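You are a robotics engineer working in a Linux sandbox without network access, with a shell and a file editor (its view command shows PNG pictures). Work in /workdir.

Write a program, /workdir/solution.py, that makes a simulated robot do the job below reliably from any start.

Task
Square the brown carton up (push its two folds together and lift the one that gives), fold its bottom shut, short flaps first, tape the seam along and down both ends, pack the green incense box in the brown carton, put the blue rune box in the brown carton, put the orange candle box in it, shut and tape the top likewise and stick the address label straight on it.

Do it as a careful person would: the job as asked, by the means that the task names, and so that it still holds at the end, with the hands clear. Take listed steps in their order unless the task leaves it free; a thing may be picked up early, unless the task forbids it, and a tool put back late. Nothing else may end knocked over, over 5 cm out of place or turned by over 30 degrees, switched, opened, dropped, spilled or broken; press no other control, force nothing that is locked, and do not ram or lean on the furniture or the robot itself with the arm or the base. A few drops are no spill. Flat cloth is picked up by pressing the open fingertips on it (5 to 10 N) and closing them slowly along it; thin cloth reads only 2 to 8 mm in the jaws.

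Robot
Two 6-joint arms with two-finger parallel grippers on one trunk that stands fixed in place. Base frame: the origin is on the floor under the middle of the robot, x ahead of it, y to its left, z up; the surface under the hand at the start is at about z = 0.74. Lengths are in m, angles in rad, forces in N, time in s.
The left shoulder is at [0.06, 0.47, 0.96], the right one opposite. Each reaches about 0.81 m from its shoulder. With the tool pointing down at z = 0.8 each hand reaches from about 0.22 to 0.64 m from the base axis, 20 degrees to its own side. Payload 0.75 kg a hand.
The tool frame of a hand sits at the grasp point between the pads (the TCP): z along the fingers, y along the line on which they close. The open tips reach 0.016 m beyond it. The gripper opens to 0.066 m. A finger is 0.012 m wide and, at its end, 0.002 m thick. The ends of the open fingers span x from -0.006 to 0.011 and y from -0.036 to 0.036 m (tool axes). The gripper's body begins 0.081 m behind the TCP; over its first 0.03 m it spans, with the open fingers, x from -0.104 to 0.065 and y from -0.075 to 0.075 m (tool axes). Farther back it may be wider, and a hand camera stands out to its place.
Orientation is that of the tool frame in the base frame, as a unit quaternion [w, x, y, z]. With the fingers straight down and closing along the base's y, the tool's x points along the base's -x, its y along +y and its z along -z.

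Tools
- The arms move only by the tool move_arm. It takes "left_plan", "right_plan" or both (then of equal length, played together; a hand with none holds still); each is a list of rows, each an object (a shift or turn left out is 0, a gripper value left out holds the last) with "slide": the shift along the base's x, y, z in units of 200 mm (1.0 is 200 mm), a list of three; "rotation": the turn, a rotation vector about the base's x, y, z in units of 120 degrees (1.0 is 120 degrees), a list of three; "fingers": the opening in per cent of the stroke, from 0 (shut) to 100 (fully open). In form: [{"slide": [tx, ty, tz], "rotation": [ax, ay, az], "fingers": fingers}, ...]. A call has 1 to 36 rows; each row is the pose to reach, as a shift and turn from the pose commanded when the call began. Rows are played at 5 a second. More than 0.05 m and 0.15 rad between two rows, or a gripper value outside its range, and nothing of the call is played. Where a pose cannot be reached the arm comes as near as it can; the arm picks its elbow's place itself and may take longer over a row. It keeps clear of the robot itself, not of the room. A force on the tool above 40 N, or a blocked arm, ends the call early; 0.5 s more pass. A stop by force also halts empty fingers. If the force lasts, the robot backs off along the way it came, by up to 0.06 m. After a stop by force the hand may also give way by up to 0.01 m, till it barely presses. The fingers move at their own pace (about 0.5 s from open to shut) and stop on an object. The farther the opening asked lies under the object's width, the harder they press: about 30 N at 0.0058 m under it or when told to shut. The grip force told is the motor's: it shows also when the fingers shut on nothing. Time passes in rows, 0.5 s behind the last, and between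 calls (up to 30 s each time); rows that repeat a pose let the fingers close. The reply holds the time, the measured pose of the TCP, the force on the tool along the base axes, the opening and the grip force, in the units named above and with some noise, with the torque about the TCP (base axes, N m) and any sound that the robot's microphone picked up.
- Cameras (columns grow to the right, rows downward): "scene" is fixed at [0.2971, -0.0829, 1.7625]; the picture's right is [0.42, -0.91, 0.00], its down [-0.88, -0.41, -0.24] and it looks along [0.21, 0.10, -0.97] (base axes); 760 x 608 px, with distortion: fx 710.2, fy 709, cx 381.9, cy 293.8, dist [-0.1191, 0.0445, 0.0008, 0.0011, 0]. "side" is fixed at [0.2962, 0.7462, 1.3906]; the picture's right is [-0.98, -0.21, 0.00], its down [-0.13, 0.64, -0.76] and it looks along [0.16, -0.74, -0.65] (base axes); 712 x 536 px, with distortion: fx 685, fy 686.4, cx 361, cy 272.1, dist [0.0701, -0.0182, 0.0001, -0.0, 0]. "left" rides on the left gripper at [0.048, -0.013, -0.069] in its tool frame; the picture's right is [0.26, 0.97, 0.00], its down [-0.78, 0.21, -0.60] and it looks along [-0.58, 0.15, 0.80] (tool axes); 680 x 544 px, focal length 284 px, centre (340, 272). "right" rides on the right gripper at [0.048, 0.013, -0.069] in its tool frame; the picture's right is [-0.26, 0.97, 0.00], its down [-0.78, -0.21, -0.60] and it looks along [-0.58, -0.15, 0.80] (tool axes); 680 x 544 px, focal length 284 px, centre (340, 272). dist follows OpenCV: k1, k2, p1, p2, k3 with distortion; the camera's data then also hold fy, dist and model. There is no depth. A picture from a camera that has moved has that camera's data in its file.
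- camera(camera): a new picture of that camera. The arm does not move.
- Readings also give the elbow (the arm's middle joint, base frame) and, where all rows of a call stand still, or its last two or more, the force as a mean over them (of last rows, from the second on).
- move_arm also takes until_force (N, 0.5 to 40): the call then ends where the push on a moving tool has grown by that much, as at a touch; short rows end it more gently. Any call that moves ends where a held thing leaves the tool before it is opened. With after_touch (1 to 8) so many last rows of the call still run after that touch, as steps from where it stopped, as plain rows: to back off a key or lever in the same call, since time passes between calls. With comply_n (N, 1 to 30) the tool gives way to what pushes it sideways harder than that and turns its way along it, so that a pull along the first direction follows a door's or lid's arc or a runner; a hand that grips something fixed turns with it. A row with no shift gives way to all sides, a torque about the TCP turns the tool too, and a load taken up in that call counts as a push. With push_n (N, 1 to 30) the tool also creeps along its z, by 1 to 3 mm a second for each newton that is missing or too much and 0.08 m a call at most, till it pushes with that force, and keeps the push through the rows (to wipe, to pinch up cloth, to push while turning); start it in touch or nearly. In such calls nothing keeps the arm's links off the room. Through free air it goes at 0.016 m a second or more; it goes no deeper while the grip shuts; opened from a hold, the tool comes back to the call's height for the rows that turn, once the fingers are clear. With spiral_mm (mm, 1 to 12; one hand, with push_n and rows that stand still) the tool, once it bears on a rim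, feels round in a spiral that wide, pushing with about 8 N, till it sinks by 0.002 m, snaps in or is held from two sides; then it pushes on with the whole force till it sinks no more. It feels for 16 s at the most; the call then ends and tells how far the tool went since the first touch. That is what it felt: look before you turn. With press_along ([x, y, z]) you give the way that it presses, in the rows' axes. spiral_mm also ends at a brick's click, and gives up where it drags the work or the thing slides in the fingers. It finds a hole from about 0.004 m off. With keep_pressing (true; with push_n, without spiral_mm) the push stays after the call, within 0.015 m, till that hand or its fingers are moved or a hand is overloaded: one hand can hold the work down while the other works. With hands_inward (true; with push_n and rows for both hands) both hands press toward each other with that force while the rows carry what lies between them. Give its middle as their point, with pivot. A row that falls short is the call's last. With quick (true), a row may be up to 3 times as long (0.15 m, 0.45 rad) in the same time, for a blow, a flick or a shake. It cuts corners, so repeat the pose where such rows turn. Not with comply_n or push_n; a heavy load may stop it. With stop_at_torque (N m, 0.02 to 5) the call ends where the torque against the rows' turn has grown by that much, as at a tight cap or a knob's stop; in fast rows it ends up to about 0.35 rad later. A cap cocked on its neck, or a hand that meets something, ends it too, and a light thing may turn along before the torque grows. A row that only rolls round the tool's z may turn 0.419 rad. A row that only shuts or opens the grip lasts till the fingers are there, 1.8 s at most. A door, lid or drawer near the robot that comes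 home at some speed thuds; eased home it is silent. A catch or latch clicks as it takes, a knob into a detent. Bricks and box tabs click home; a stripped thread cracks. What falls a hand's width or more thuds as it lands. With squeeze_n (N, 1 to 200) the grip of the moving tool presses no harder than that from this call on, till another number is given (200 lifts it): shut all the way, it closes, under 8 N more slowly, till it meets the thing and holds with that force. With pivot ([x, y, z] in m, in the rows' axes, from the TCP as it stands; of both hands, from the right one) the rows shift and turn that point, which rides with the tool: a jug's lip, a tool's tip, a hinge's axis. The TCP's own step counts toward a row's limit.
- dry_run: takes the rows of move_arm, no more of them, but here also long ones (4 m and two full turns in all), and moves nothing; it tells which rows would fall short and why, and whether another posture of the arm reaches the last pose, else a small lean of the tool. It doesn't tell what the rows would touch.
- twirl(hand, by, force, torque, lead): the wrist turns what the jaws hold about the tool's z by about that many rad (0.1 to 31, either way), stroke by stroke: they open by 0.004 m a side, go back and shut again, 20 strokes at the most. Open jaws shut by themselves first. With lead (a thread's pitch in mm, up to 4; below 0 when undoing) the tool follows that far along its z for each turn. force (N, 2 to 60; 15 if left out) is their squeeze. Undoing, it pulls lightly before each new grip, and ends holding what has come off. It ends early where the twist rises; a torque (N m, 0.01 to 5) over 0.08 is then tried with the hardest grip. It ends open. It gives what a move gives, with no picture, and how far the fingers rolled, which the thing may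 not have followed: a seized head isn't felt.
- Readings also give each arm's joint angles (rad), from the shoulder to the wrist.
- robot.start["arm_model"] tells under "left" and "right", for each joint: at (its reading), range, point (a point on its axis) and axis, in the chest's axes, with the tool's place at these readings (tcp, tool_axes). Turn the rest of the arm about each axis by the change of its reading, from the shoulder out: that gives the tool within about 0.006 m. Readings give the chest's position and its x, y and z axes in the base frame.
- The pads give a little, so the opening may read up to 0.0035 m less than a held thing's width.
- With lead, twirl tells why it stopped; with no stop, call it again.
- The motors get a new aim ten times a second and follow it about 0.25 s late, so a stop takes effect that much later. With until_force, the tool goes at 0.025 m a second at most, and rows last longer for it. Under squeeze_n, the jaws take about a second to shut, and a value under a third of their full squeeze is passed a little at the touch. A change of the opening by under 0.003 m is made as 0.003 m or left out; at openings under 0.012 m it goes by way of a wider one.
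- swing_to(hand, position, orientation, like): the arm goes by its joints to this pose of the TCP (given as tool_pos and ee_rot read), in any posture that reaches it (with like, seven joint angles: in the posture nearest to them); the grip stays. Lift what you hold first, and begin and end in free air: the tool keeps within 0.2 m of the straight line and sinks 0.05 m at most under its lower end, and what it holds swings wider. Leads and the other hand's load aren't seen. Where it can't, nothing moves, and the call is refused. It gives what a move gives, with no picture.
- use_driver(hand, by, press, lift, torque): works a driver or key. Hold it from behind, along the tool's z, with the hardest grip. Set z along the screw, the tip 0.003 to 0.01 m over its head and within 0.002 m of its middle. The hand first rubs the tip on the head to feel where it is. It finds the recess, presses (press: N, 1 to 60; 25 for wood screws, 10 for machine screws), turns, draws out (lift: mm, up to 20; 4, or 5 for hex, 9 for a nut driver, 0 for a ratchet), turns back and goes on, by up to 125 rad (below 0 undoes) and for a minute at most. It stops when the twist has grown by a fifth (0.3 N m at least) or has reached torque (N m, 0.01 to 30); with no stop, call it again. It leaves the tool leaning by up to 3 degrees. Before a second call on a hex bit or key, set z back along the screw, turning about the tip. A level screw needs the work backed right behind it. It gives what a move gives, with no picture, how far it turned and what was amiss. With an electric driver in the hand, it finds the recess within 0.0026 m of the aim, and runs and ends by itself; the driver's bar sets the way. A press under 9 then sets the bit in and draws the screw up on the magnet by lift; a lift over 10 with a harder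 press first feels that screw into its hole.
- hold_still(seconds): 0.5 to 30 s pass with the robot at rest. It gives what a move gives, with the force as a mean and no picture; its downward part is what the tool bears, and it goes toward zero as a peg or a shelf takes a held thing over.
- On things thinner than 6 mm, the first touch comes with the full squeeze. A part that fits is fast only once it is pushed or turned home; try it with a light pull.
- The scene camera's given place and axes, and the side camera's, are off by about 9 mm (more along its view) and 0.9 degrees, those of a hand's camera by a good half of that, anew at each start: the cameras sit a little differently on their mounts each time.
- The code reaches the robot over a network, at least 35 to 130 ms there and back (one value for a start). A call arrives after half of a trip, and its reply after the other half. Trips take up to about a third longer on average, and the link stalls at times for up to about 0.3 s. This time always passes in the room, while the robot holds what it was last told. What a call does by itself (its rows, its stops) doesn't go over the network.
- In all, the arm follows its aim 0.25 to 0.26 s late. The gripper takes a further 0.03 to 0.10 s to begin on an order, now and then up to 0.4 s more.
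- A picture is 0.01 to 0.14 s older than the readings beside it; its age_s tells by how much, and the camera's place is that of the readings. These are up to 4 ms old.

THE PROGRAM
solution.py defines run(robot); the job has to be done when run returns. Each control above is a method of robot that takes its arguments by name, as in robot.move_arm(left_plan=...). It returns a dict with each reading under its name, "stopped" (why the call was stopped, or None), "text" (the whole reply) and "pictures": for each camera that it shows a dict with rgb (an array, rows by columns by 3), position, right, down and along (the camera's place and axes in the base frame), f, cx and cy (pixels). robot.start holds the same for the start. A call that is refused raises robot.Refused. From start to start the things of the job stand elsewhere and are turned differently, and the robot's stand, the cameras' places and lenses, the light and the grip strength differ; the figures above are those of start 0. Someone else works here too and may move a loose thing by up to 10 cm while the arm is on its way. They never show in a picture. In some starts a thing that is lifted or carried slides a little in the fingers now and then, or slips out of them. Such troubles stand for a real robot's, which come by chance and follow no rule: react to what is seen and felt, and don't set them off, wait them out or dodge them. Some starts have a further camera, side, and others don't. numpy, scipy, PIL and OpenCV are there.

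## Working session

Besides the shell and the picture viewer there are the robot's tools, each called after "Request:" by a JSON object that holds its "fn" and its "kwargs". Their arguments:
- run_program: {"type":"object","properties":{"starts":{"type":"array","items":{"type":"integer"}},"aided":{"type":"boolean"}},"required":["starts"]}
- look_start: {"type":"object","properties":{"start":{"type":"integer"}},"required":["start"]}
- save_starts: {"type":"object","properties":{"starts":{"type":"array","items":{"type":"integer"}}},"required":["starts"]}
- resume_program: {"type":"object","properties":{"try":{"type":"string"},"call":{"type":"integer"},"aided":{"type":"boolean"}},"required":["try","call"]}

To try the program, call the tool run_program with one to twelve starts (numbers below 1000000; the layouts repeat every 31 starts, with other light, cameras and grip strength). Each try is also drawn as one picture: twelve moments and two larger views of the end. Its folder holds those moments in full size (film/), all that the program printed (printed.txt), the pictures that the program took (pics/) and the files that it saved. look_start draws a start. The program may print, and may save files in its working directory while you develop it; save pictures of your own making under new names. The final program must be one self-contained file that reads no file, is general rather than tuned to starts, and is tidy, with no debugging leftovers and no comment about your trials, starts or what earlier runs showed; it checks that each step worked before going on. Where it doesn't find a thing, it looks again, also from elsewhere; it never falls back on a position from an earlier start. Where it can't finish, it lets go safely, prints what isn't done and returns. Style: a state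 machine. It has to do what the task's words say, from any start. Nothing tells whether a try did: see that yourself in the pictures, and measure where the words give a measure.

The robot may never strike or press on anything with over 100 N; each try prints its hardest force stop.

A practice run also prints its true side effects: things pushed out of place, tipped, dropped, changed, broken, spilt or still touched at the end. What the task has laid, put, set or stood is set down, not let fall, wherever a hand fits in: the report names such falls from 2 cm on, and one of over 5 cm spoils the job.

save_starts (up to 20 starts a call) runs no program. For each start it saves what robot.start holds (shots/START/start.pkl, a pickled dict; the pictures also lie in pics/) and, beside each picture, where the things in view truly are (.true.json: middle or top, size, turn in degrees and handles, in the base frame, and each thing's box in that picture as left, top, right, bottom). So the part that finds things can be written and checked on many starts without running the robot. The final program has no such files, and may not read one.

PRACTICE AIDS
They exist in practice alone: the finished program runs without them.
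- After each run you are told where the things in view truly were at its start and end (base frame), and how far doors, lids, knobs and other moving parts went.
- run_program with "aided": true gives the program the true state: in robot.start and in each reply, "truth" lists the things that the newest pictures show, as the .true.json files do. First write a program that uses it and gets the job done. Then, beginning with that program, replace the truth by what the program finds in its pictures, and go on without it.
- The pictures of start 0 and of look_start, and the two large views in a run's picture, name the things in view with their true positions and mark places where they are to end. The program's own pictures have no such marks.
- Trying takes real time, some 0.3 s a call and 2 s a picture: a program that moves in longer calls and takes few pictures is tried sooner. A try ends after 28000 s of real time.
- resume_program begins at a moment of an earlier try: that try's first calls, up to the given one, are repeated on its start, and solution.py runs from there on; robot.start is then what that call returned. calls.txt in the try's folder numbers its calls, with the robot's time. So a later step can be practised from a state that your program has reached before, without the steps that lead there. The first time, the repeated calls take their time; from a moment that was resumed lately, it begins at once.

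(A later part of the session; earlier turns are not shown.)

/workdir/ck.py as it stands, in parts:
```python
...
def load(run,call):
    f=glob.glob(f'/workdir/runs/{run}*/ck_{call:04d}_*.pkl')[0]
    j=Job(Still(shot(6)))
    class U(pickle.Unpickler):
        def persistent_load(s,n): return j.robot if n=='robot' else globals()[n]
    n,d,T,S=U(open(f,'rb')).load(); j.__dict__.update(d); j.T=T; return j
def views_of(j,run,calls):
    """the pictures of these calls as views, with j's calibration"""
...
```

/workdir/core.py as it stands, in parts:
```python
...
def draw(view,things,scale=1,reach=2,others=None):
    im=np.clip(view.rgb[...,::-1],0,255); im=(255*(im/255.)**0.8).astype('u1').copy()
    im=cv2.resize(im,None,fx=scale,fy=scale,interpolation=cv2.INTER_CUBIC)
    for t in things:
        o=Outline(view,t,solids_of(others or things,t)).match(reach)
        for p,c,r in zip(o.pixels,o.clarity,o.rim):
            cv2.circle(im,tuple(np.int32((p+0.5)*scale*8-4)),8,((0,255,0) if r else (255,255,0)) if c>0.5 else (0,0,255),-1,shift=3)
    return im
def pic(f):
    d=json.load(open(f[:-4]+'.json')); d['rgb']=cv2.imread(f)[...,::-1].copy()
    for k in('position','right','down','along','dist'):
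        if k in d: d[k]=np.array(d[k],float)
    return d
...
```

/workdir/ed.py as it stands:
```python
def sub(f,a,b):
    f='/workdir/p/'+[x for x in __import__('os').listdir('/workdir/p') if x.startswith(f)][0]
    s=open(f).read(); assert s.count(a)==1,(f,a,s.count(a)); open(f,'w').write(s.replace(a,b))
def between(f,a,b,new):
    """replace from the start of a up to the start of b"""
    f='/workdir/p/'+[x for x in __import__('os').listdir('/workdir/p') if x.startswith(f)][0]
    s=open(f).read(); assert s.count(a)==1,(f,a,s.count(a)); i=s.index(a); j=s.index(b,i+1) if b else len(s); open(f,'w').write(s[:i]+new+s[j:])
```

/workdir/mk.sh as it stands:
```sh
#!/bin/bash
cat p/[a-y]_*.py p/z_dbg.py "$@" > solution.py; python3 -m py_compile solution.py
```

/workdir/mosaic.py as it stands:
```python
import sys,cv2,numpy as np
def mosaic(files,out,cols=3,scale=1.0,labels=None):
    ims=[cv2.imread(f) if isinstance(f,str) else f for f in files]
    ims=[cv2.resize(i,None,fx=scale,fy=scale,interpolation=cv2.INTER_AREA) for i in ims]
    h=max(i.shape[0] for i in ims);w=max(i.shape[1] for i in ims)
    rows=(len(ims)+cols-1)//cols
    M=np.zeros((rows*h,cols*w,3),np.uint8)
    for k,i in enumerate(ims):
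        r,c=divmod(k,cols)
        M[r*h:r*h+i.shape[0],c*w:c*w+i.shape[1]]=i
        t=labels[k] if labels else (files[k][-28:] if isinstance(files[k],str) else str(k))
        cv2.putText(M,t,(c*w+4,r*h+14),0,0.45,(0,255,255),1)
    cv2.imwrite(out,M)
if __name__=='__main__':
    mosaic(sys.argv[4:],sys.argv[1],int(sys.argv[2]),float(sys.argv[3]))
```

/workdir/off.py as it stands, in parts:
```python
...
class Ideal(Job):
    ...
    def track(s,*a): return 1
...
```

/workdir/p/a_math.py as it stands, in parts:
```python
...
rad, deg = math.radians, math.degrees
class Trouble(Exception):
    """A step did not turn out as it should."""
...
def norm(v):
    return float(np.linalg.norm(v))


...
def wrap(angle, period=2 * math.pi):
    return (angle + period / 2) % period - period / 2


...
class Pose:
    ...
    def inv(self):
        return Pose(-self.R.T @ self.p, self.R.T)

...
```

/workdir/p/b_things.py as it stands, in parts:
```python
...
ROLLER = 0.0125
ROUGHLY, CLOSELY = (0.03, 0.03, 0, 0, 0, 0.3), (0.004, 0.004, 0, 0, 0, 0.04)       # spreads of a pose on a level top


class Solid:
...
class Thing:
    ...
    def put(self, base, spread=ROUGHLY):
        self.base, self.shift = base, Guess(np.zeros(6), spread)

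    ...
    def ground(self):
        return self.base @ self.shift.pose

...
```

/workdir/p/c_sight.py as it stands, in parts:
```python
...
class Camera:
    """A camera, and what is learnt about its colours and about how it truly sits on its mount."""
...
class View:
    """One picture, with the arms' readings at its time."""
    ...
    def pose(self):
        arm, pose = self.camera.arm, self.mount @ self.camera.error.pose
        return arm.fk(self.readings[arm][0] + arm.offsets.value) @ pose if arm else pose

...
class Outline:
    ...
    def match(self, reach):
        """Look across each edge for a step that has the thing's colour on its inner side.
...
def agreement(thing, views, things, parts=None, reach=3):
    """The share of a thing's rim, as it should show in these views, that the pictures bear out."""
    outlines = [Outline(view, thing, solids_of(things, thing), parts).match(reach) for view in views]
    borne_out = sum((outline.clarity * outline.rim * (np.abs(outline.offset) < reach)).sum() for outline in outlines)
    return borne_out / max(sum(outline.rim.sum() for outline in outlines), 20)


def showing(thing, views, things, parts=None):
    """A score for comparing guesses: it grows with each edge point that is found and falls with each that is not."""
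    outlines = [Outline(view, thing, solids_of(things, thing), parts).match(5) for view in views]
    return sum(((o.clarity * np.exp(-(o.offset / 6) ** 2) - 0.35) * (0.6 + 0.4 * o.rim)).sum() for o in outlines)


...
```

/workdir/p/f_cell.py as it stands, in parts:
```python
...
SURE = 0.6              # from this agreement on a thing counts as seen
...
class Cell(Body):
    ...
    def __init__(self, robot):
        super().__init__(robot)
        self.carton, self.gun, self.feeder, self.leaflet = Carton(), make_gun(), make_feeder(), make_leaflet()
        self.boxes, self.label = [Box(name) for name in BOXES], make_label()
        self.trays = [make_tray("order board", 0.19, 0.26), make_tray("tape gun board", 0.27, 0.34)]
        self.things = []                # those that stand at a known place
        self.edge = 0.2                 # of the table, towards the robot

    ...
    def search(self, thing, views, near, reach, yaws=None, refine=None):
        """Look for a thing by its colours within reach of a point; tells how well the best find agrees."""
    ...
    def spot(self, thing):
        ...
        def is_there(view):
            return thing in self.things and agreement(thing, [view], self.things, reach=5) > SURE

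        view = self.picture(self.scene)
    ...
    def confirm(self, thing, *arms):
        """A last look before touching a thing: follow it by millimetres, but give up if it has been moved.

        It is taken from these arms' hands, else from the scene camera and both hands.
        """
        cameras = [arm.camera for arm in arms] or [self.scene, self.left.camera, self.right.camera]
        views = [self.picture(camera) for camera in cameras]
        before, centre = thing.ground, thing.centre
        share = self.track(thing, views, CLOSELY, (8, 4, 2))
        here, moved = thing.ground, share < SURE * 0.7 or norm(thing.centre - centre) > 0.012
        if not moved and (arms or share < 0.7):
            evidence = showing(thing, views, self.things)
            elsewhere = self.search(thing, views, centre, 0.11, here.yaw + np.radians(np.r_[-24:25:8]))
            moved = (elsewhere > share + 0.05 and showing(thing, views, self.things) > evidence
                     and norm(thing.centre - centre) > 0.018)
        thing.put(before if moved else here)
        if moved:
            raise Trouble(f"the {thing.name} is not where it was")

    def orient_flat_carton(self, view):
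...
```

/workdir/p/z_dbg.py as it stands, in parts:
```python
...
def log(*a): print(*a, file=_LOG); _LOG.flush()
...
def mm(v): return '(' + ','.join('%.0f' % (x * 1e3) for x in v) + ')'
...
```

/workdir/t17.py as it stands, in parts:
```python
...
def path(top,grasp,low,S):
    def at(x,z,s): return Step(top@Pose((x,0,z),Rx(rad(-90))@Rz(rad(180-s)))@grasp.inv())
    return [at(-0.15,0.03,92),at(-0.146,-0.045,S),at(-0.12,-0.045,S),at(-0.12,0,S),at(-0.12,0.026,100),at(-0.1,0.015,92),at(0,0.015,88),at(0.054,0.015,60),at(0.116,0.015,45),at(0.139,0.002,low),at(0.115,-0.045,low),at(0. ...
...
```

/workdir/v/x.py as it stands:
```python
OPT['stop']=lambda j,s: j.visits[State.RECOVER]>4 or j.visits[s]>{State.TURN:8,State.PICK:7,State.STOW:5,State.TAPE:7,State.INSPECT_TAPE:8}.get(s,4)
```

```bash
cd /workdir && cat p/i_pack.py
```

```text
# ------------------------------------------------------------------ packing and labelling

FLOOR = -HEIGHT + 0.0045        # of the carton's inside, from its top
BERTHS = {"green incense box": (0, 0.048), "blue rune box": (-0.042, -0.02), "orange candle box": (0.048, -0.02)}
PINCH = 0.013 - LABEL_LENGTH / 2                        # where along the label it is taken
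HANGING = (0.005, 0.005, 0.005, 0.03, 0.1, 0.12)        # spreads of its pose in the fingers


def box_grip(box, tilt, lean, roll, along):
    """The tool in a box's frame, across its width and high enough for the open fingers to have come in tilted."""
    lowest = 0.005 + (box.half[1] + 0.01) * math.sin(rad(abs(tilt))) + 0.0065 * math.sin(rad(lean))
    return touch(Pose(), vec(along, 0, max(box.half[2] - 0.017, lowest - box.half[2])), aim(0, lean, roll)).pose


def label_grip(frame, grip, x, z, out=0.0):
    """The fingertips, one over the other, with the label's end at a place in a frame, or so far out from there.

    By the grip's pitch they bend that end up; with a swivel they come from one side and take it by the corner.
    """
    pitch, swivel, roll = grip
    corner = vec(np.interp(abs(swivel), (25, 90), (0, -0.005)), np.interp(swivel, (-45, 45), (0.025, -0.025)), 0)
    return touch(frame, vec(x, 0, z) + corner - Rz(rad(swivel)) @ X * out, Ry(rad(pitch)) @ aim(swivel, 90, roll))


def peeling(frame, bank, *grip):
    """The steps that take the label from its place. Where the reach is short, the hand is raised by a bank angle."""
    places = (PINCH, 0.02, 0.036), (PINCH, 0, 0.026), (PINCH, 0), (-0.046, 0.03), (-0.05, 0.06), (-0.06, 0.1)
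    steps = [label_grip(frame, grip, *place) for place in (*places, (-0.08, 0.15))]
    tilt = rv(frame.R @ X * -math.copysign(rad(bank), grip[1]))
    return [touch(Pose(), step.pose @ TIP, tilt @ step.pose.R) for step in steps]


def sticking(frame, *grip):
    """The steps that lay the hanging label on a frame, far end first, and let go of it."""
    arc = [(LABEL_LENGTH / 2 - math.sqrt(0.01 - z * z), z) for z in (0.05, 0.03, 0.014)]
    places = [(-0.02, 0.11), (-0.02, 0.068)] + arc + [(PINCH, 0.017, 0.033), (PINCH, 0.06, 0.07)]
    return [label_grip(frame, grip, *place) for place in places]


def askew(swivel, seen):
    """How far the hanging label is turned in the fingers. Held by its corner it swings round a little as it sags.

    Its bend makes it look a few degrees off; only what is seen beyond these is taken for a slip.
    """
    usual = rad(0.07 * swivel) * (abs(swivel) > 25)
    return usual if seen is None else seen - np.clip(seen - usual, -rad(3), rad(3))


def dabbing(frame, x, heading, lean):
    return [touch(frame, vec(x, 0, z), aim(heading, lean), REAR_CORNER, -Z * force)
            for z, force in ((0.03, 0), (0, 0), (0, 6), (0, 6), (0, 0), (0.012, 0))]


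class PackWork(TapeWork):
    """Putting the boxes into the carton and the label onto it."""

    def __init__(self, robot):
        super().__init__(robot)
        self.label_hold = None          # the grip with which the label was taken
        self.label_laid = False         # on the carton, but not yet inspected

    def stowing(self, arm, box, grasp):
        """The best way to set a box, held so, down at its berth in the carton; None if there is none."""
        (x, y), top = BERTHS[box.name], self.carton.top

        def make(tilt, pitch, turn, shift, sideways):
            R = Rx(rad(tilt)) @ Ry(rad(pitch)) @ Rz(rad(turn))
            down = Step(top @ Pose((x + shift, y + sideways, FLOOR + np.abs(R[2]) @ box.half + 0.002), R) @ grasp.inv())
            above = down.moved(Z * 0.075 - top.R @ Y * y * 0.3)
            return [above.moved(Z * 0.06), above, down.moved(Z * 0.02), down]

        solids, opening = self.obstacles(box), 2 * box.half[1] + 0.008
        options = around((0, 8, 16, 24, -8, -16), (0, 7, -7), (0, 180), (0, 0.01, -0.01), (0, -0.006 * np.sign(y)))
        return best_way(arm, make, options, lambda q: clearance(arm.cover(q, opening), solids),
                        strays(0, (0.002, 0.008, 0, 2, 4)), least=-0.002, enough=0.007)

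    def picking(self, arm, box, opening):
        """The best way to take a box so that it can then be put into the carton. A tilted hand tips it as it closes."""
        shares = (0, -0.35, -0.72, 0.72) if box.half[0] > 0.05 else (0, -0.35)
        grips = around((10, 20, 0, 30, 40), (0, 180), box.half[0] * np.array(shares))
        stowings = {grip: self.stowing(arm, box, box_grip(box, 0, *grip).inv()) for grip in grips}

        def make(turn, tilt, *grip):
            tool = box_grip(box, tilt, *grip)
            step = touch(box.pose @ Pose(R=Rz(rad(turn))), tool @ TIP, Rx(rad(tilt)) @ tool.R)
            return [step.backed(0.04), step, step.moved(Z * 0.03).backed(0.02), step.moved(Z * 0.05).backed(0.06)]

        def cost(_, tilt, *grip):
            return 0.2 - stowings[grip].merit + 0.001 * grip[0] + abs(grip[2]) + 0.006 * abs(tilt)

        turns = (0, 180) if box.half[0] > box.half[1] else (0, 90, 180, 270)
        tilts = (0, 9, -9, 16, -16) + ((22, -22) if box.half[2] > 0.02 else ())
        options = [(*way, *grip) for way in around(turns, tilts) for grip in grips if stowings[grip]]
        return self.plan(arm, make, options, cost, enough=0.008, opening=opening, moving=[box], touching=self.trays)

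    def draw_near(self, arm, box):
        """Stroke a box towards the shoulder with a fingertip, if there is a way. It follows by a part of the stroke."""
        outwards = deg(math.atan2(*(box.centre - arm.shoulder)[1::-1]))

        def shift(turn, distance):
            return Rz(rad(outwards + turn)) @ -X * distance

        def make(turn, distance, lean):
            way, lid = shift(turn, distance), Pose(box.centre + Z * box.half[2])
            stroke = (0, 0.035, 0), (0, 0, 0), (0, 0, 1), (1, 0, 1), (1, 0, 0), (1, 0.035, 0)
            return [touch(lid, way * share + Z * up, aim(outwards, lean), REAR_CORNER, (unit(way) * 2 - Z * 6) * push)
                    for share, up, push in stroke]

        def free(*way):
            places = [box.pose.moved(shift(*way) * share) for share in (0.35, 0.7, 1)]
            return self.room_for(box.parts[0], places, box, *self.trays) > 0.006

        options = [(*way, lean) for way in around(range(-75, 76, 15), (0.07, 0.05, 0.035)) if free(*way)
                   for lean in (45, 55, 35, 25)]
        way = best_way(arm, make, options, self.room(arm, touching=[box]), strays((0, 0.07, 45), (0.002, 3, 0.002)))
        if way:
            self.follow({arm: self.come_to(box, {arm: way}, 0)[arm][1:]}, 0.008)
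            box.put(box.ground.moved(shift(*way.option[:2]) * 0.3))
        return way

    def pick(self, box):
        """Take a box. One that is awkward to take is only drawn nearer this time."""
        self.spot(box)
        arm, opening = self.arm_for(box), min(STROKE, 2 * box.half[1] + 0.02)
        if merit(self.picking, arm, box, opening) < 0.1 and self.draw_near(arm, box):
            return
        way = self.picking(arm, box, opening)
        steps = self.come_to(box, {arm: way}, opening)[arm]
        self.follow({arm: [steps[1].backed(0.025)]}, 0.012)
        self.settle(arm)
        self.follow({arm: steps[1:2]}, 0.007)
        self.take(arm, box, box_grip(box, *way.option[1:]).inv(), 2 * box.half[1] - 0.008)
        self.follow({arm: steps[2:]}, 0.012)

    def stow(self, arm):
        box, carton = arm.thing, self.carton
        way = self.stowing(arm, box, arm.grasp)
        if way is None:
            raise NoWay(f"there is no way into the carton for the {box.name}")
        steps = self.come_to(carton, {arm: way}, None)[arm]
        self.follow({arm: steps[1:2]}, 0.015)
        self.settle(arm)
        self.follow({arm: steps[2:]}, 0.008)
        placed = arm.aim @ arm.grasp
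        self.release(arm, 2 * box.half[1] + 0.008)
        box.put(flat_pose(*placed.p[:2], placed.yaw))
        self.count_in(box)
        self.follow({arm: steps[2::-1]}, 0.015)
        views = self.watch(**{name: (carton.flap(name), 6) for name in carton.FLAPS})
        del carton.contents[box]
        if self.track(box, views) < SURE * 0.7:
            self.retrieve(box)
        else:
            self.count_in(box)

    def count_in(self, box):
        pose = self.carton.top.inv() @ box.pose
        self.carton.contents[box] = flat_pose(*pose.p[:2], pose.yaw, FLOOR + box.half[2])

    def retrieve(self, box):
        """Find a box that has left the fingers, on whichever face. Seen nowhere, it lies where it was let go of."""
        self.rest()
        view, left_at, finds = self.picture(self.scene), (box.faces[0], box.ground), []
        for size in box.faces:
            box.lay(size)
            finds.append((self.search(box, [view], (0.5, 0), 0.7), size, box.ground))
        share, *found = max(finds, key=lambda find: find[0])
        size, ground = found if share > SURE else left_at
        box.lay(size)
        box.put(ground)
        if (np.abs(self.carton.top.inv() @ box.centre)[:2] < (HALF_LENGTH, HALF_WIDTH)).all():
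            self.count_in(box)
        elif share > SURE:
            self.seat(box)
            self.things.append(box)

    def put_down(self, arm):
        """Return a box or the label to where it was taken from."""
        steps = [Step(arm.origin.moved(Z * 0.05)), Step(arm.origin)]
        self.travel(arm, self.plan(arm, lambda: steps, [()], least=-1).postures[0])
        self.follow({arm: steps}, 0.008)
        self.release(arm, min(STROKE, arm.width + 0.02))
        self.withdraw(arm)

    # -------------------------------------------------------------- the label

    def label_frame(self, turn, side):
        """A place for the label on the carton: along the seam, on one of the flaps."""
        return self.carton.top @ flat_pose(0, 0.024 * side, rad(turn), BOARD)

    def laying(self, *grip):
        """The best ways to lay the label on the carton with this grip, and to press it on with the other hand."""
        left, solids, touchable = self.left, self.surroundings(self.carton), [self.table] + self.carton.solids()
        lay = best_way(left, lambda *place: sticking(self.label_frame(*place), *grip), around((180, 0), (1, -1)),
                       lambda postures: clearance(left.cover(postures, 0.012), solids, touchable),
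                       least=0, enough=0.006)
        if lay is None:
            raise NoWay("the carton is out of the label's reach")
        press = self.plan(self.right, partial(dabbing, self.label_frame(*lay.option), 0.04),
                          around(range(0, 360, 30), (45, 35, 55)), strays((180, 45), (0.0004, 0.003)),
                          touching=[self.carton], other=swept(left.cover(lay.postures[-7:], 0.012)))
        return {"lay": lay, "press": press}

    def peelings(self):
        """For each grip that can take the label from the feeder, the best way; the best of these first."""
        room, ways = self.room(self.left, 0.026, [self.feeder], [self.carton]), []
        for grip in around((30, 22), (0, 25, -25, 50, -50, 70, -70, 90, -90, 100, -100), (90, -90)):
            ways.append(best_way(self.left, lambda *option: peeling(self.feeder.pose, *option),
                                 [(bank, *grip) for bank in (0, 10, 20) if abs(grip[1]) > 60 or not bank], room,
                                 strays((0, 30, 0, 0), (0.008, 0.005, 0.0015, 0)), enough=0.006))
        return sorted(filter(None, ways), key=lambda way: -way.merit)

    def labelling(self, peelings):
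        """The first of these ways to take the label with which it can then be laid on the carton."""
        room = self.room(self.left, 0.026, [self.feeder])
        for peel in peelings:
            if room(peel.postures).min() > 0.002 and merit(self.laying, *peel.option[1:]) > 0.3:
                return {"peel": peel, **self.laying(*peel.option[1:])}
        raise NoWay("the label cannot be brought to the carton")

    def labelling_place(self):
        def place(ahead, aside, turn):
            return flat_pose(self.station().p[0] + ahead, aside, rad(turn))

        plan = partial(self.labelling, self.peelings())
        options = around((0, 0.04), (0, -0.04, -0.08), (90, 120, 60, 150, 165, 45))
        return None if merit(plan) > 0 else self.place_for(plan, options, place, strays((0, 0, 120), (2, 1, 0.002)))

    def label_on_feeder(self, views):
        return agreement(self.feeder, views, self.things, [0]) > SURE

    def peel(self):
        left, feeder = self.left, self.feeder
        if not self.label_on_feeder(self.spot(feeder)):
            raise Trouble("there is no label on the feeder")
        way = self.labelling(self.peelings())["peel"]
        steps = self.come_to(feeder, {left: way}, 0.026)[left]
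        self.follow({left: steps[1:2]}, 0.01)
        self.settle(left)
        self.follow({left: steps[2:3]}, 0.006)
        self.label_hold = grip = way.option[1:]
        hanging = Pose(X * PINCH, Ry(rad(grip[0] + 13))) @ Pose(-X * PINCH)
        self.take(left, self.label, label_grip(Pose(), grip, PINCH, 0).pose.inv() @ hanging, -1)
        self.follow({left: steps[3:]}, 0.006)

    def stick(self):
        left, right, label = self.left, self.right, self.label
        lay, press = self.laying(*self.label_hold).values()
        self.approach({left: lay}, None)
        self.confirm(self.carton)
        views, held = [self.picture(self.scene)], left.pose @ left.grasp
        label.put(held)
        seen = self.track(label, views, HANGING, (8, 5, 3, 2)) > SURE
        if not seen and self.label_on_feeder(views):
            self.release(left, 0.02)
            raise Trouble("the label has stayed on the feeder")
        frame = self.label_frame(*lay.option)
        turn = askew(self.label_hold[1], wrap(label.pose.yaw - held.yaw) if seen else None)
        steps = sticking(frame @ Pose(R=Rz(-turn)), *self.label_hold)
        self.follow({left: steps[:-2]}, 0.005)
        left.carry(None)
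        label.put(frame)
        self.label_laid = True
        self.approach({right: press}, 0)
        self.follow({right: dabbing(frame, 0.04, *press.option)[1:4]}, 0.008)
        self.grip([left], 0.012)
        self.follow({left: steps[-2:]}, 0.006)
        self.rest(left)
        dabs = [step for x in (0.01, -0.02, -0.048) for step in dabbing(frame, x, *press.option)[1:]]
        self.follow({right: dabbing(frame, 0.04, *press.option)[4:] + dabs}, 0.008)
        self.withdraw(right)

    def label_is_on(self):
        """Look whether the label lies on the carton's top, and straight."""
        label, views = self.label, self.look_round()
        self.locate(views)
        return (self.track(label, views, ROUGHLY, (20, 12, 6, 3, 2)) > SURE
                and abs(wrap(label.pose.yaw - self.carton.ground.yaw, math.pi)) < rad(8))
```

```bash
cd /workdir && d=runs/133_start338/pics; python3 mosaic.py v/m.png 3 0.66 $d/781_scene.png $d/786_left.png $d/789_left.png $d/799_scene.png $d/801_left.png $d/803_left.png $d/813_scene.png $d/815_left.png $d/818_left.png; grep -h " PEEL" runs/1[12]*/log.txt | cut -c1-60 | awk '{print $3}' | sort | uniq -c | sort -k2 | tr '\n' ' '
```

```text
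      1 cf0.06       2 cf0.08       1 cf0.17       1 cf0.37       1 cf0.41       1 cf0.43       3 cf0.44       1 cf0.45       1 cf0.46       1 cf0.47       1 cf0.48       2 cf0.50       2 cf0.65       1 cf0.68       2 cf0.78       1 cf0.85       1 cf0.87       1 cf0.88       2 cf0.92       1 cf0.96 
```

View /workdir/v/m.png

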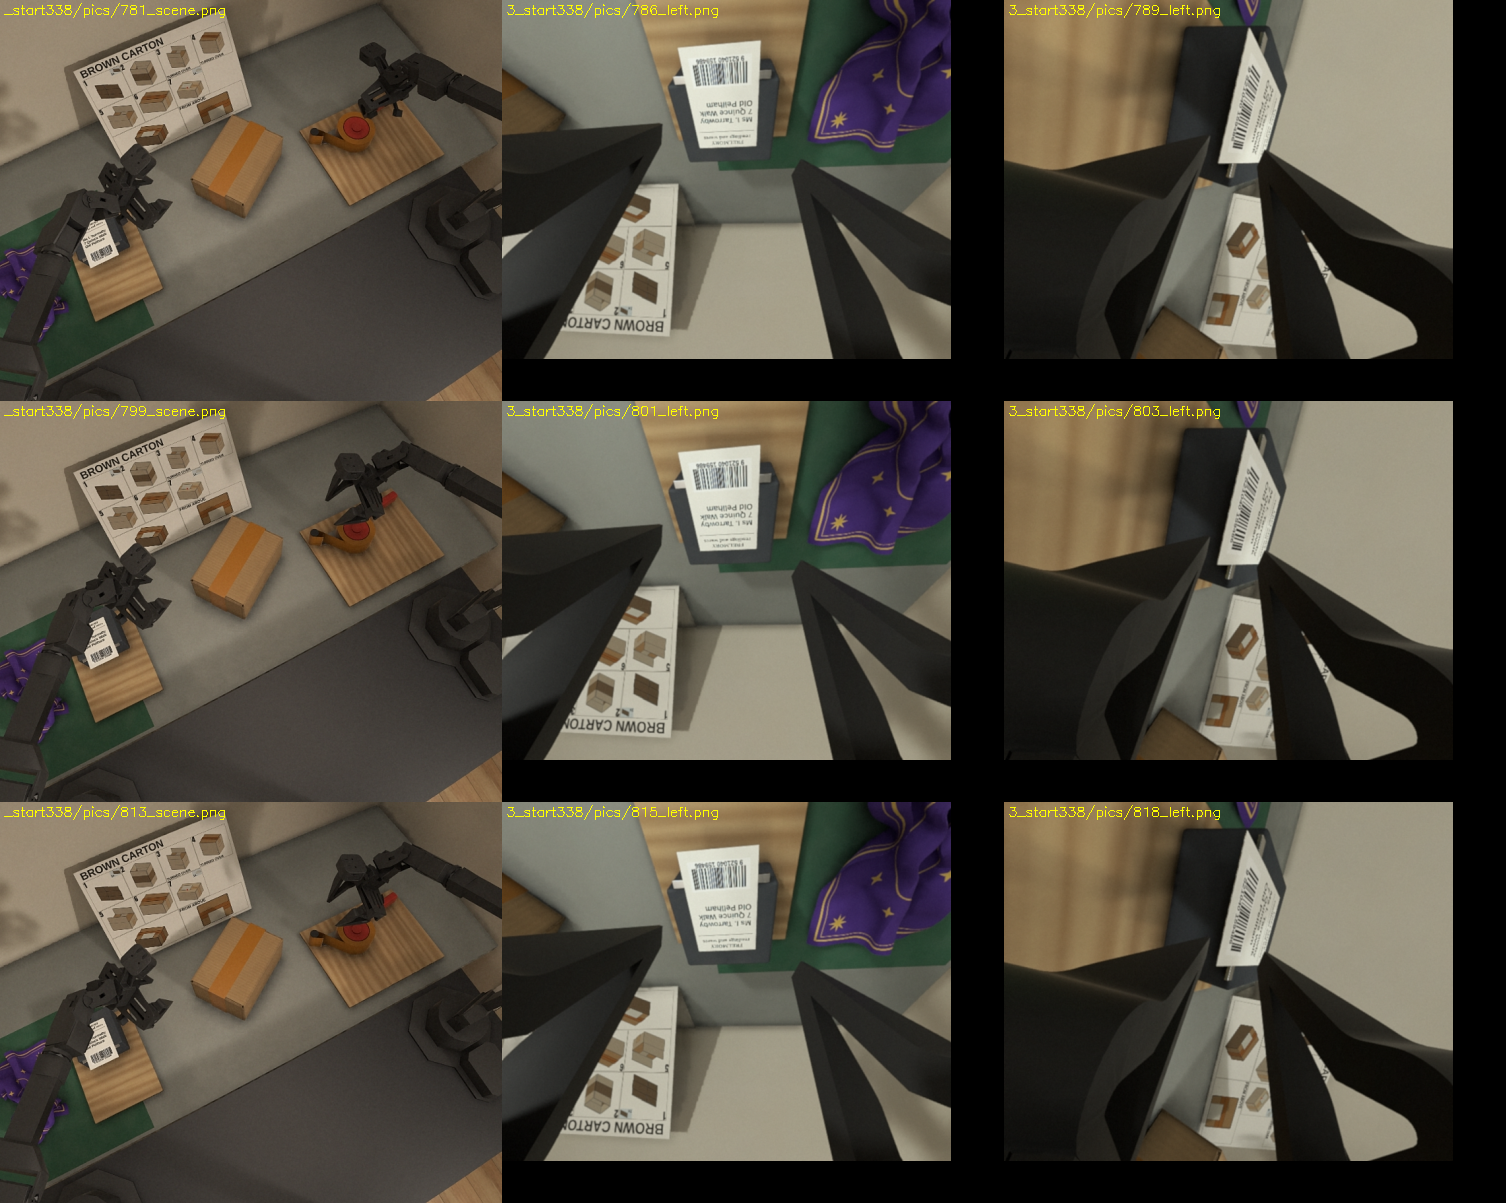

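```bash
cd /workdir && export OMP_NUM_THREADS=1 OPENBLAS_NUM_THREADS=1; cat > t82.py <<'E'
exec(open('/workdir/ck.py').read())
import re
ims=[]
def cases(pat):
  for run in sorted(glob.glob(pat)):
    run=os.path.basename(run)
    if not os.path.exists(f'runs/{run}/log.txt'): continue
    L=[l.split() for l in open(f'runs/{run}/log.txt') if re.match(r'\d+ [A-Z]',l)]
    for l,nx in zip(L,L[1:]):
        if l[1]!='PEEL' or 'TROUBLE' in l: continue
        a,e=int(l[0]),int(nx[0]); j=load(run,a)
        for c in (j.scene,j.left.camera,j.right.camera):
            c.grey=None; View(Camera('x'),pic(f'runs/{run}/pics/000_{c.name}.png'),j.arms); 
        V=[v for v in views_of(j,run,list(range(a+1,e+1))) if v.camera.name=='left']
        if len(V)>=2: yield run,j,V[-2:]
if __name__=='__main__':
  for run,j,V in cases('runs/1[12]*'):
    th=j.feeder; s0=j.track(th,V[:1],CLOSELY,(8,4,2)); views=V[1:]; c=th.centre; p0=th.pose.p
    share=j.track(th,views,CLOSELY,(8,4,2)); here=th.ground; d=th.centre-c; dp=th.pose.p-p0; ev=showing(th,views,j.things); lab=agreement(th,views,j.things,[0])
    ims.append(cv2.resize(draw(views[0],[th]),None,fx=.5,fy=.5,interpolation=cv2.INTER_AREA))
    el=j.search(th,views,c,0.11,here.yaw+np.radians(np.r_[-24:25:8]))
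    print(run,'%.2f %.2f lab%.2f'%(s0,share,lab),mm(d),mm(dp),'ev%.0f'%ev,'| %.2f ev%.0f'%(el,showing(th,views,j.things)),mm(th.centre-c),flush=True)
  ims=ims[:16]; ims+=[ims[0]*0]*(-len(ims)%4); cv2.imwrite('v/m.png',np.vstack([np.hstack(ims[i:i+4]) for i in range(0,len(ims),4)]))
E
python3 t82.py
```

```text
113_start219 1.00 0.92 lab0.93 (0,-1,0) (0,-1,0) ev68 | 0.92 ev68 (0,-1,0)
113_start228 0.98 0.85 lab0.85 (-2,-2,0) (-2,-2,0) ev60 | 0.84 ev61 (-4,-4,0)
113_start230 1.00 0.79 lab0.94 (-1,-5,0) (-1,-5,0) ev59 | 0.90 ev61 (-1,-6,0)
113_start231 0.97 0.87 lab0.90 (3,2,0) (3,1,0) ev63 | 0.86 ev63 (3,2,0)
113_start233 0.98 0.96 lab0.98 (2,4,0) (2,4,0) ev70 | 0.96 ev69 (2,3,0)
121_start234 0.98 0.96 lab0.96 (4,5,0) (5,5,0) ev76 | 0.95 ev77 (5,5,0)
121_start237 0.97 0.65 lab0.85 (5,3,0) (5,3,0) ev54 | 0.84 ev60 (7,5,0)
121_start239 0.99 0.93 lab1.00 (1,-2,0) (1,-2,0) ev64 | 0.94 ev65 (2,-2,0)
121_start240 0.97 0.88 lab0.90 (2,0,0) (2,0,0) ev60 | 0.87 ev60 (2,0,0)
121_start242 0.96 0.80 lab0.85 (0,-1,0) (0,-1,0) ev59 | 0.80 ev58 (0,-1,0)
121_start243 0.98 0.92 lab0.89 (2,2,0) (2,1,0) ev68 | 0.92 ev68 (2,2,0)
121_start244 0.99 0.99 lab1.00 (1,2,0) (1,2,0) ev73 | 0.99 ev73 (1,2,0)
123_start241 1.00 0.99 lab1.00 (1,-5,0) (1,-5,0) ev28 | 0.78 ev23 (6,-15,0)
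123_start245 0.97 0.91 lab0.90 (2,2,0) (2,1,0) ev59 | 0.91 ev58 (3,2,0)
123_start246 0.98 0.90 lab0.90 (-1,-3,0) (-1,-3,0) ev61 | 0.89 ev61 (-1,-3,0)
123_start247 1.00 0.96 lab0.98 (1,-3,0) (1,-3,0) ev71 | 0.97 ev71 (1,-3,0)
123_start257 1.00 0.99 lab0.98 (-3,-2,0) (-3,-2,0) ev74 | 0.90 ev66 (-3,-7,0)
123_start258 0.98 0.93 lab0.93 (-0,-1,0) (-0,-1,0) ev66 | 0.93 ev66 (-0,-1,0)
123_start264 0.97 0.92 lab0.94 (2,2,0) (2,2,0) ev72 | 0.91 ev71 (2,2,0)
128_start317 1.00 0.73 lab1.00 (-1,-4,0) (-1,-4,0) ev47 | 0.68 ev46 (-1,-7,0)
128_start318 0.99 0.97 lab0.99 (1,1,0) (1,1,0) ev68 | 0.97 ev68 (2,1,0)
128_start319 0.99 0.95 lab0.97 (1,1,0) (1,1,0) ev67 | 0.95 ev67 (1,1,0)
128_start320 0.98 0.90 lab0.84 (-0,-2,0) (-0,-1,0) ev64 | 0.90 ev65 (-0,-2,0)
128_start321 0.98 0.88 lab0.90 (-2,-4,0) (-2,-3,0) ev64 | 0.87 ev63 (-2,-4,0)
128_start322 1.00 0.96 lab0.97 (2,-2,0) (2,-2,0) ev69 | 0.96 ev69 (2,-2,0)
128_start323 1.00 0.97 lab1.00 (-1,-5,0) (-0,-5,0) ev71 | 0.97 ev70 (-1,-5,0)
128_start324 0.97 0.93 lab0.91 (3,1,0) (3,1,0) ev62 | 0.00 ev62 (3,1,0)
```

```bash
cd /workdir && export OMP_NUM_THREADS=1 OPENBLAS_NUM_THREADS=1; cat > t83.py <<'E'
__name__='x'; exec(open('t82.py').read())
for run,j,V in cases('runs/1[12]*'):
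    th=j.feeder; j.track(th,V[:1],CLOSELY,(8,4,2)); views=V[1:]; G=th.ground; P=th.pose.inv(); out=[]
    for sp in (CLOSELY,(0.004,0.004,0.004,0,0,0.04)):
        th.put(G); s=j.track(th,views,sp,(8,4,2)); out+=['%.2f'%s,mm(P@th.pose.p),'%.1f'%deg(wrap(th.ground.yaw-G.yaw))]
    t=open(f'runs/{run}/log.txt').read(); m=re.findall(r'INSPECT_LABEL.*(addre\S+)',t); h=re.findall(r'STICK.*tr[\d.]+ (\(.*?\))',t)
    print(run[4:],*out,'|',*m,*h,flush=True)
E
python3 t83.py
```

```text
start219 0.92 (0,-1,0) -0.2 0.92 (1,-0,-0) 0.1 | addre(5,-28,53)-0 (30, 25, 90)
start228 0.85 (-2,-2,0) -1.6 0.92 (-0,-1,-2) -0.1 | addre(-4,24,53)-0 (30, 25, 90)
start230 0.79 (5,-2,0) -0.6 0.94 (4,1,3) -0.1 | addre(5,-32,54)1 (30, -25, -90)
start231 0.87 (3,1,0) 0.6 0.85 (2,1,1) 0.1 | addre(6,-30,53)1 (30, 25, 90)
start233 0.96 (3,-2,0) -0.2 0.95 (2,0,1) -0.4 | addre(4,25,53)1 (30, -25, 90)
start234 0.96 (5,-4,0) 1.1 0.96 (4,-1,2) -0.5 | addre(2,22,53)2 (30, -25, 90)
start237 0.65 (5,2,0) -0.0 0.96 (5,3,3) -0.1 | addre(5,-31,54)1 (30, 25, 90)
start239 0.93 (2,-1,0) 0.1 0.96 (1,0,2) 0.6 | addre(4,26,53)1 (30, -25, -90)
start240 0.88 (2,0,0) 0.4 0.88 (1,0,1) 0.2 | addre(4,-31,53)1 (30, 25, 90)
start242 0.80 (0,-1,0) -0.4 0.76 (0,-1,-0) -0.2 | addre(3,-38,53)-0 (30, 25, 90)
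start243 0.92 (2,1,0) 0.6 0.94 (1,1,1) 0.2 | addre(5,-30,53)-0 (30, 25, 90)
start244 0.99 (2,-1,0) -0.2 0.98 (1,1,1) -0.2 | addre(3,24,53)1 (30, -25, 90)
start241 0.99 (-1,4,0) -0.1 0.99 (-1,2,2) -0.0 | addre(-3,-22,53)2 (30, 90, -90)
start245 0.91 (2,1,0) 1.0 0.91 (1,1,1) 0.1 | addre(5,-25,53)0 (30, 25, 90)
start246 0.90 (-1,-3,0) -0.9 0.92 (0,-2,-1) -0.1 | addre(2,-32,53)-0 (30, 25, 90)
start247 0.96 (3,1,0) -0.3 0.96 (2,2,1) -0.1 | addre(3,-24,54)-0 (30, -25, -90)
start257 0.99 (-3,2,0) -0.1 0.99 (-1,0,-1) -0.3 | addre(-4,24,53)-0 (30, -25, 90)
start258 0.93 (-1,-1,0) -0.5 0.93 (0,-1,-1) -0.1 | addre(4,-25,53)-0 (30, 25, 90)
start264 0.92 (2,-3,0) 0.7 0.95 (1,-0,1) -0.4 | addre(1,23,53)1 (30, -25, 90)
start317 0.73 (1,4,0) -0.3 0.73 (-1,1,2) 0.4 | addre(-3,-24,53)1 (30, 90, 90)
start318 0.97 (1,1,0) 0.1 0.97 (1,1,0) 0.1 | addre(4,-24,53)1 (30, 25, 90)
start319 0.95 (1,-1,0) 0.3 0.96 (2,-2,-0) -0.3 | addre(1,23,53)-0 (30, -25, 90)
start320 0.90 (-1,-1,0) -0.9 0.91 (-0,-1,-1) -0.1 | addre(-2,-24,53)1 (30, 25, 90)
start321 0.88 (-2,-3,0) -1.0 0.89 (-1,-3,-1) -0.3 | addre(3,-26,53)0 (30, 25, 90)
start322 0.96 (2,2,0) 0.1 0.96 (1,3,1) 0.4 | addre(3,-28,53)2 (30, -25, -90)
start323 0.97 (5,-1,0) -0.5 0.97 (3,1,2) 0.0 | addre(3,-25,53)-0 (30, -25, -90)
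start324 0.93 (3,1,0) 0.5 0.92 (3,1,1) 0.1 | addre(5,-24,53)1 (30, 25, 90)
```

```bash
cd /workdir && export OMP_NUM_THREADS=1 OPENBLAS_NUM_THREADS=1; grep -n "self.spot(\|self.confirm(\|self.come_to(" p/*.py; cat > e1.py <<'E'
from ed import *
sub('f_','''        self.edge = 0.2 ''','''        self.doubted = {}               # those that seemed to have been moved, with where they had been
        self.edge = 0.2 ''')
sub('f_','''            return thing in self.things and agreement(thing, [view], self.things, reach=5) > SURE
''','''            known = thing in self.things and thing not in self.doubted
            return known and agreement(thing, [view], self.things, reach=5) > SURE
''')
sub('f_','''        It is taken from these arms' hands, else from the scene camera and both hands.
''','''        It is taken from these arms' hands, else from the scene camera and both hands. Where a fresh search has found
        the thing at its old place, it is this look that misleads.
''')
sub('f_','''        share = self.track(thing, views, CLOSELY, (8, 4, 2))
        here, moved''','''        share = self.track(thing, views, EDGE_ON if thing is self.feeder else CLOSELY, (8, 4, 2))
        here, moved''')
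sub('f_','''        if moved:
            raise Trouble(f"the {thing.name} is not where it was")
''','''        misleading = norm(self.doubted.pop(thing, np.inf) - centre) < 0.006
        if moved and not misleading:
            self.doubted[thing] = centre
            raise Trouble(f"the {thing.name} is not where it was")
''')
sub('b_','''# spreads of a pose on a level top
''','''# spreads of a pose on a level top
EDGE_ON = (0.004, 0.004, 0.004, 0, 0, 0.04)     # seen from the side, its height counts too
''')
E
python3 e1.py; sed -n 160,215p p/f_cell.py; ./mk.sh v/x.py; cat br.sh
```

```text
p/f_cell.py:89:        self.confirm(thing, *(() if thing is self.carton else ways))
p/g_carton.py:159:        self.confirm(carton)
p/g_carton.py:169:        self.confirm(carton)
p/g_carton.py:228:        paths = self.come_to(carton, self.standing_ways(), 0.04)
p/g_carton.py:272:        paths = self.come_to(self.carton, self.turning_ways(end), STROKE)
p/g_carton.py:322:        paths = self.come_to(carton, self.tipping_ways(end), STROKE)
p/g_carton.py:335:        self.follow({arm: steps[1:] for arm, steps in self.come_to(self.carton, ways, opening).items()}, 0.01)
p/g_carton.py:425:        holds = self.come_to(carton, {left: hold}, STROKE)[left]
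p/h_tape.py:196:        self.spot(gun)
p/h_tape.py:199:        self.confirm(gun, arm)
p/h_tape.py:228:            self.spot(gun)
p/h_tape.py:287:        holds = self.come_to(carton, {left: hold}, STROKE)[left]
p/i_pack.py:119:            self.follow({arm: self.come_to(box, {arm: way}, 0)[arm][1:]}, 0.008)
p/i_pack.py:125:        self.spot(box)
p/i_pack.py:130:        steps = self.come_to(box, {arm: way}, opening)[arm]
p/i_pack.py:142:        steps = self.come_to(carton, {arm: way}, None)[arm]
p/i_pack.py:236:        if not self.label_on_feeder(self.spot(feeder)):
p/i_pack.py:239:        steps = self.come_to(feeder, {left: way}, 0.026)[left]
p/i_pack.py:252:        self.confirm(self.carton)
        if not found:
            raise Trouble(f"the {thing.name} is not to be seen")
        if thing not in self.things:
            self.things.append(thing)

    def seat(self, thing):
        """Let a thing that has got to a new place rest on the table, unless a board may be under it."""
        foot = vec(*thing.centre[:2], TABLE)
        if thing is not self.feeder and all(tray in self.things and tray.solids()[0].distance(foot) > 0.001
                                            for tray in self.trays):
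            thing.put(flat_pose(*thing.ground.p[:2], thing.ground.yaw, TABLE - TRAY))

    def spot(self, thing):
        """Make sure where a thing is, from the scene camera and from a hand; gives the views."""
        def is_there(view):
            known = thing in self.things and thing not in self.doubted
            return known and agreement(thing, [view], self.things, reach=5) > SURE

        view = self.picture(self.scene)
        if not is_there(view):
            self.rest()
            view = self.picture(self.scene)
        if not is_there(view):
            self.find(thing, view)
            self.seat(thing)
        views = self.visit(self.arm_for(thing), thing.centre) or [view]
        if self.track(thing, views, CLOSELY, (8, 4, 2)) < SURE * 0.7:
            raise Trouble(f"the {thing.name} is not where it was")
        return views

    def confirm(self, thing, *arms):
        """A last look before touching a thing: follow it by millimetres, but give up if it has been moved.

        It is taken from these arms' hands, else from the scene camera and both hands. Where a fresh search has found
        the thing at its old place, it is this look that misleads.
        """
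        cameras = [arm.camera for arm in arms] or [self.scene, self.left.camera, self.right.camera]
        views = [self.picture(camera) for camera in cameras]
        before, centre = thing.ground, thing.centre
        share = self.track(thing, views, EDGE_ON if thing is self.feeder else CLOSELY, (8, 4, 2))
        here, moved = thing.ground, share < SURE * 0.7 or norm(thing.centre - centre) > 0.012
        if not moved and (arms or share < 0.7):
            evidence = showing(thing, views, self.things)
            elsewhere = self.search(thing, views, centre, 0.11, here.yaw + np.radians(np.r_[-24:25:8]))
            moved = (elsewhere > share + 0.05 and showing(thing, views, self.things) > evidence
                     and norm(thing.centre - centre) > 0.018)
        thing.put(before if moved else here)
        misleading = norm(self.doubted.pop(thing, np.inf) - centre) < 0.006
        if moved and not misleading:
            self.doubted[thing] = centre
            raise Trouble(f"the {thing.name} is not where it was")

    def orient_flat_carton(self, view):
        """Lying flat it has the same outline either way round; the slots between its flaps tell which it is."""
        carton, depths = self.carton, []
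        grounds = [carton.ground, carton.ground @ flat_pose(-WIDTH, 0, math.pi)]
#!/bin/bash
# br.sh n: one-line flow per run, plus troubles
for d in $(ls -d runs/*/ | sort | tail -${1:-1}); do echo "== $d"
awk '/^[0-9]+ [A-Z_]+/{s=$2; gsub(/_/,"",s); s=substr(s,1,5); if($2=="INSPECT_TAPE")s="it:"$3","$4; if($2=="TAPE"){s="TAPE:"; for(i=3;i<=NF&&$i!="M";i++) if($i=="OK"||$i=="FLAWED")s=s $i}; if($2=="INSPECT_LABEL")s="il:"$3" "$5" "$6; if($3=="TROUBLE")s=s"!"$1; printf "%s ", s} END{print ""}' $d/log.txt | sed -E 's/#{4,}/##/g'
grep -E "TROUBLE|STOP|Error|refused|reach|heard" $d/log.txt | sed -E 's/ M \([^|]*\| T d[^ ]* dh[^ ]* tilt0//; s/ 90 90 90 90 90 \/.*//; s/ \/ [-0-9 ]*$//' | cut -c1-${W:-200} | head -${H:-8}; grep -v "^Trouble" $d/printed.txt | tail -2 | cut -c1-200; done
```

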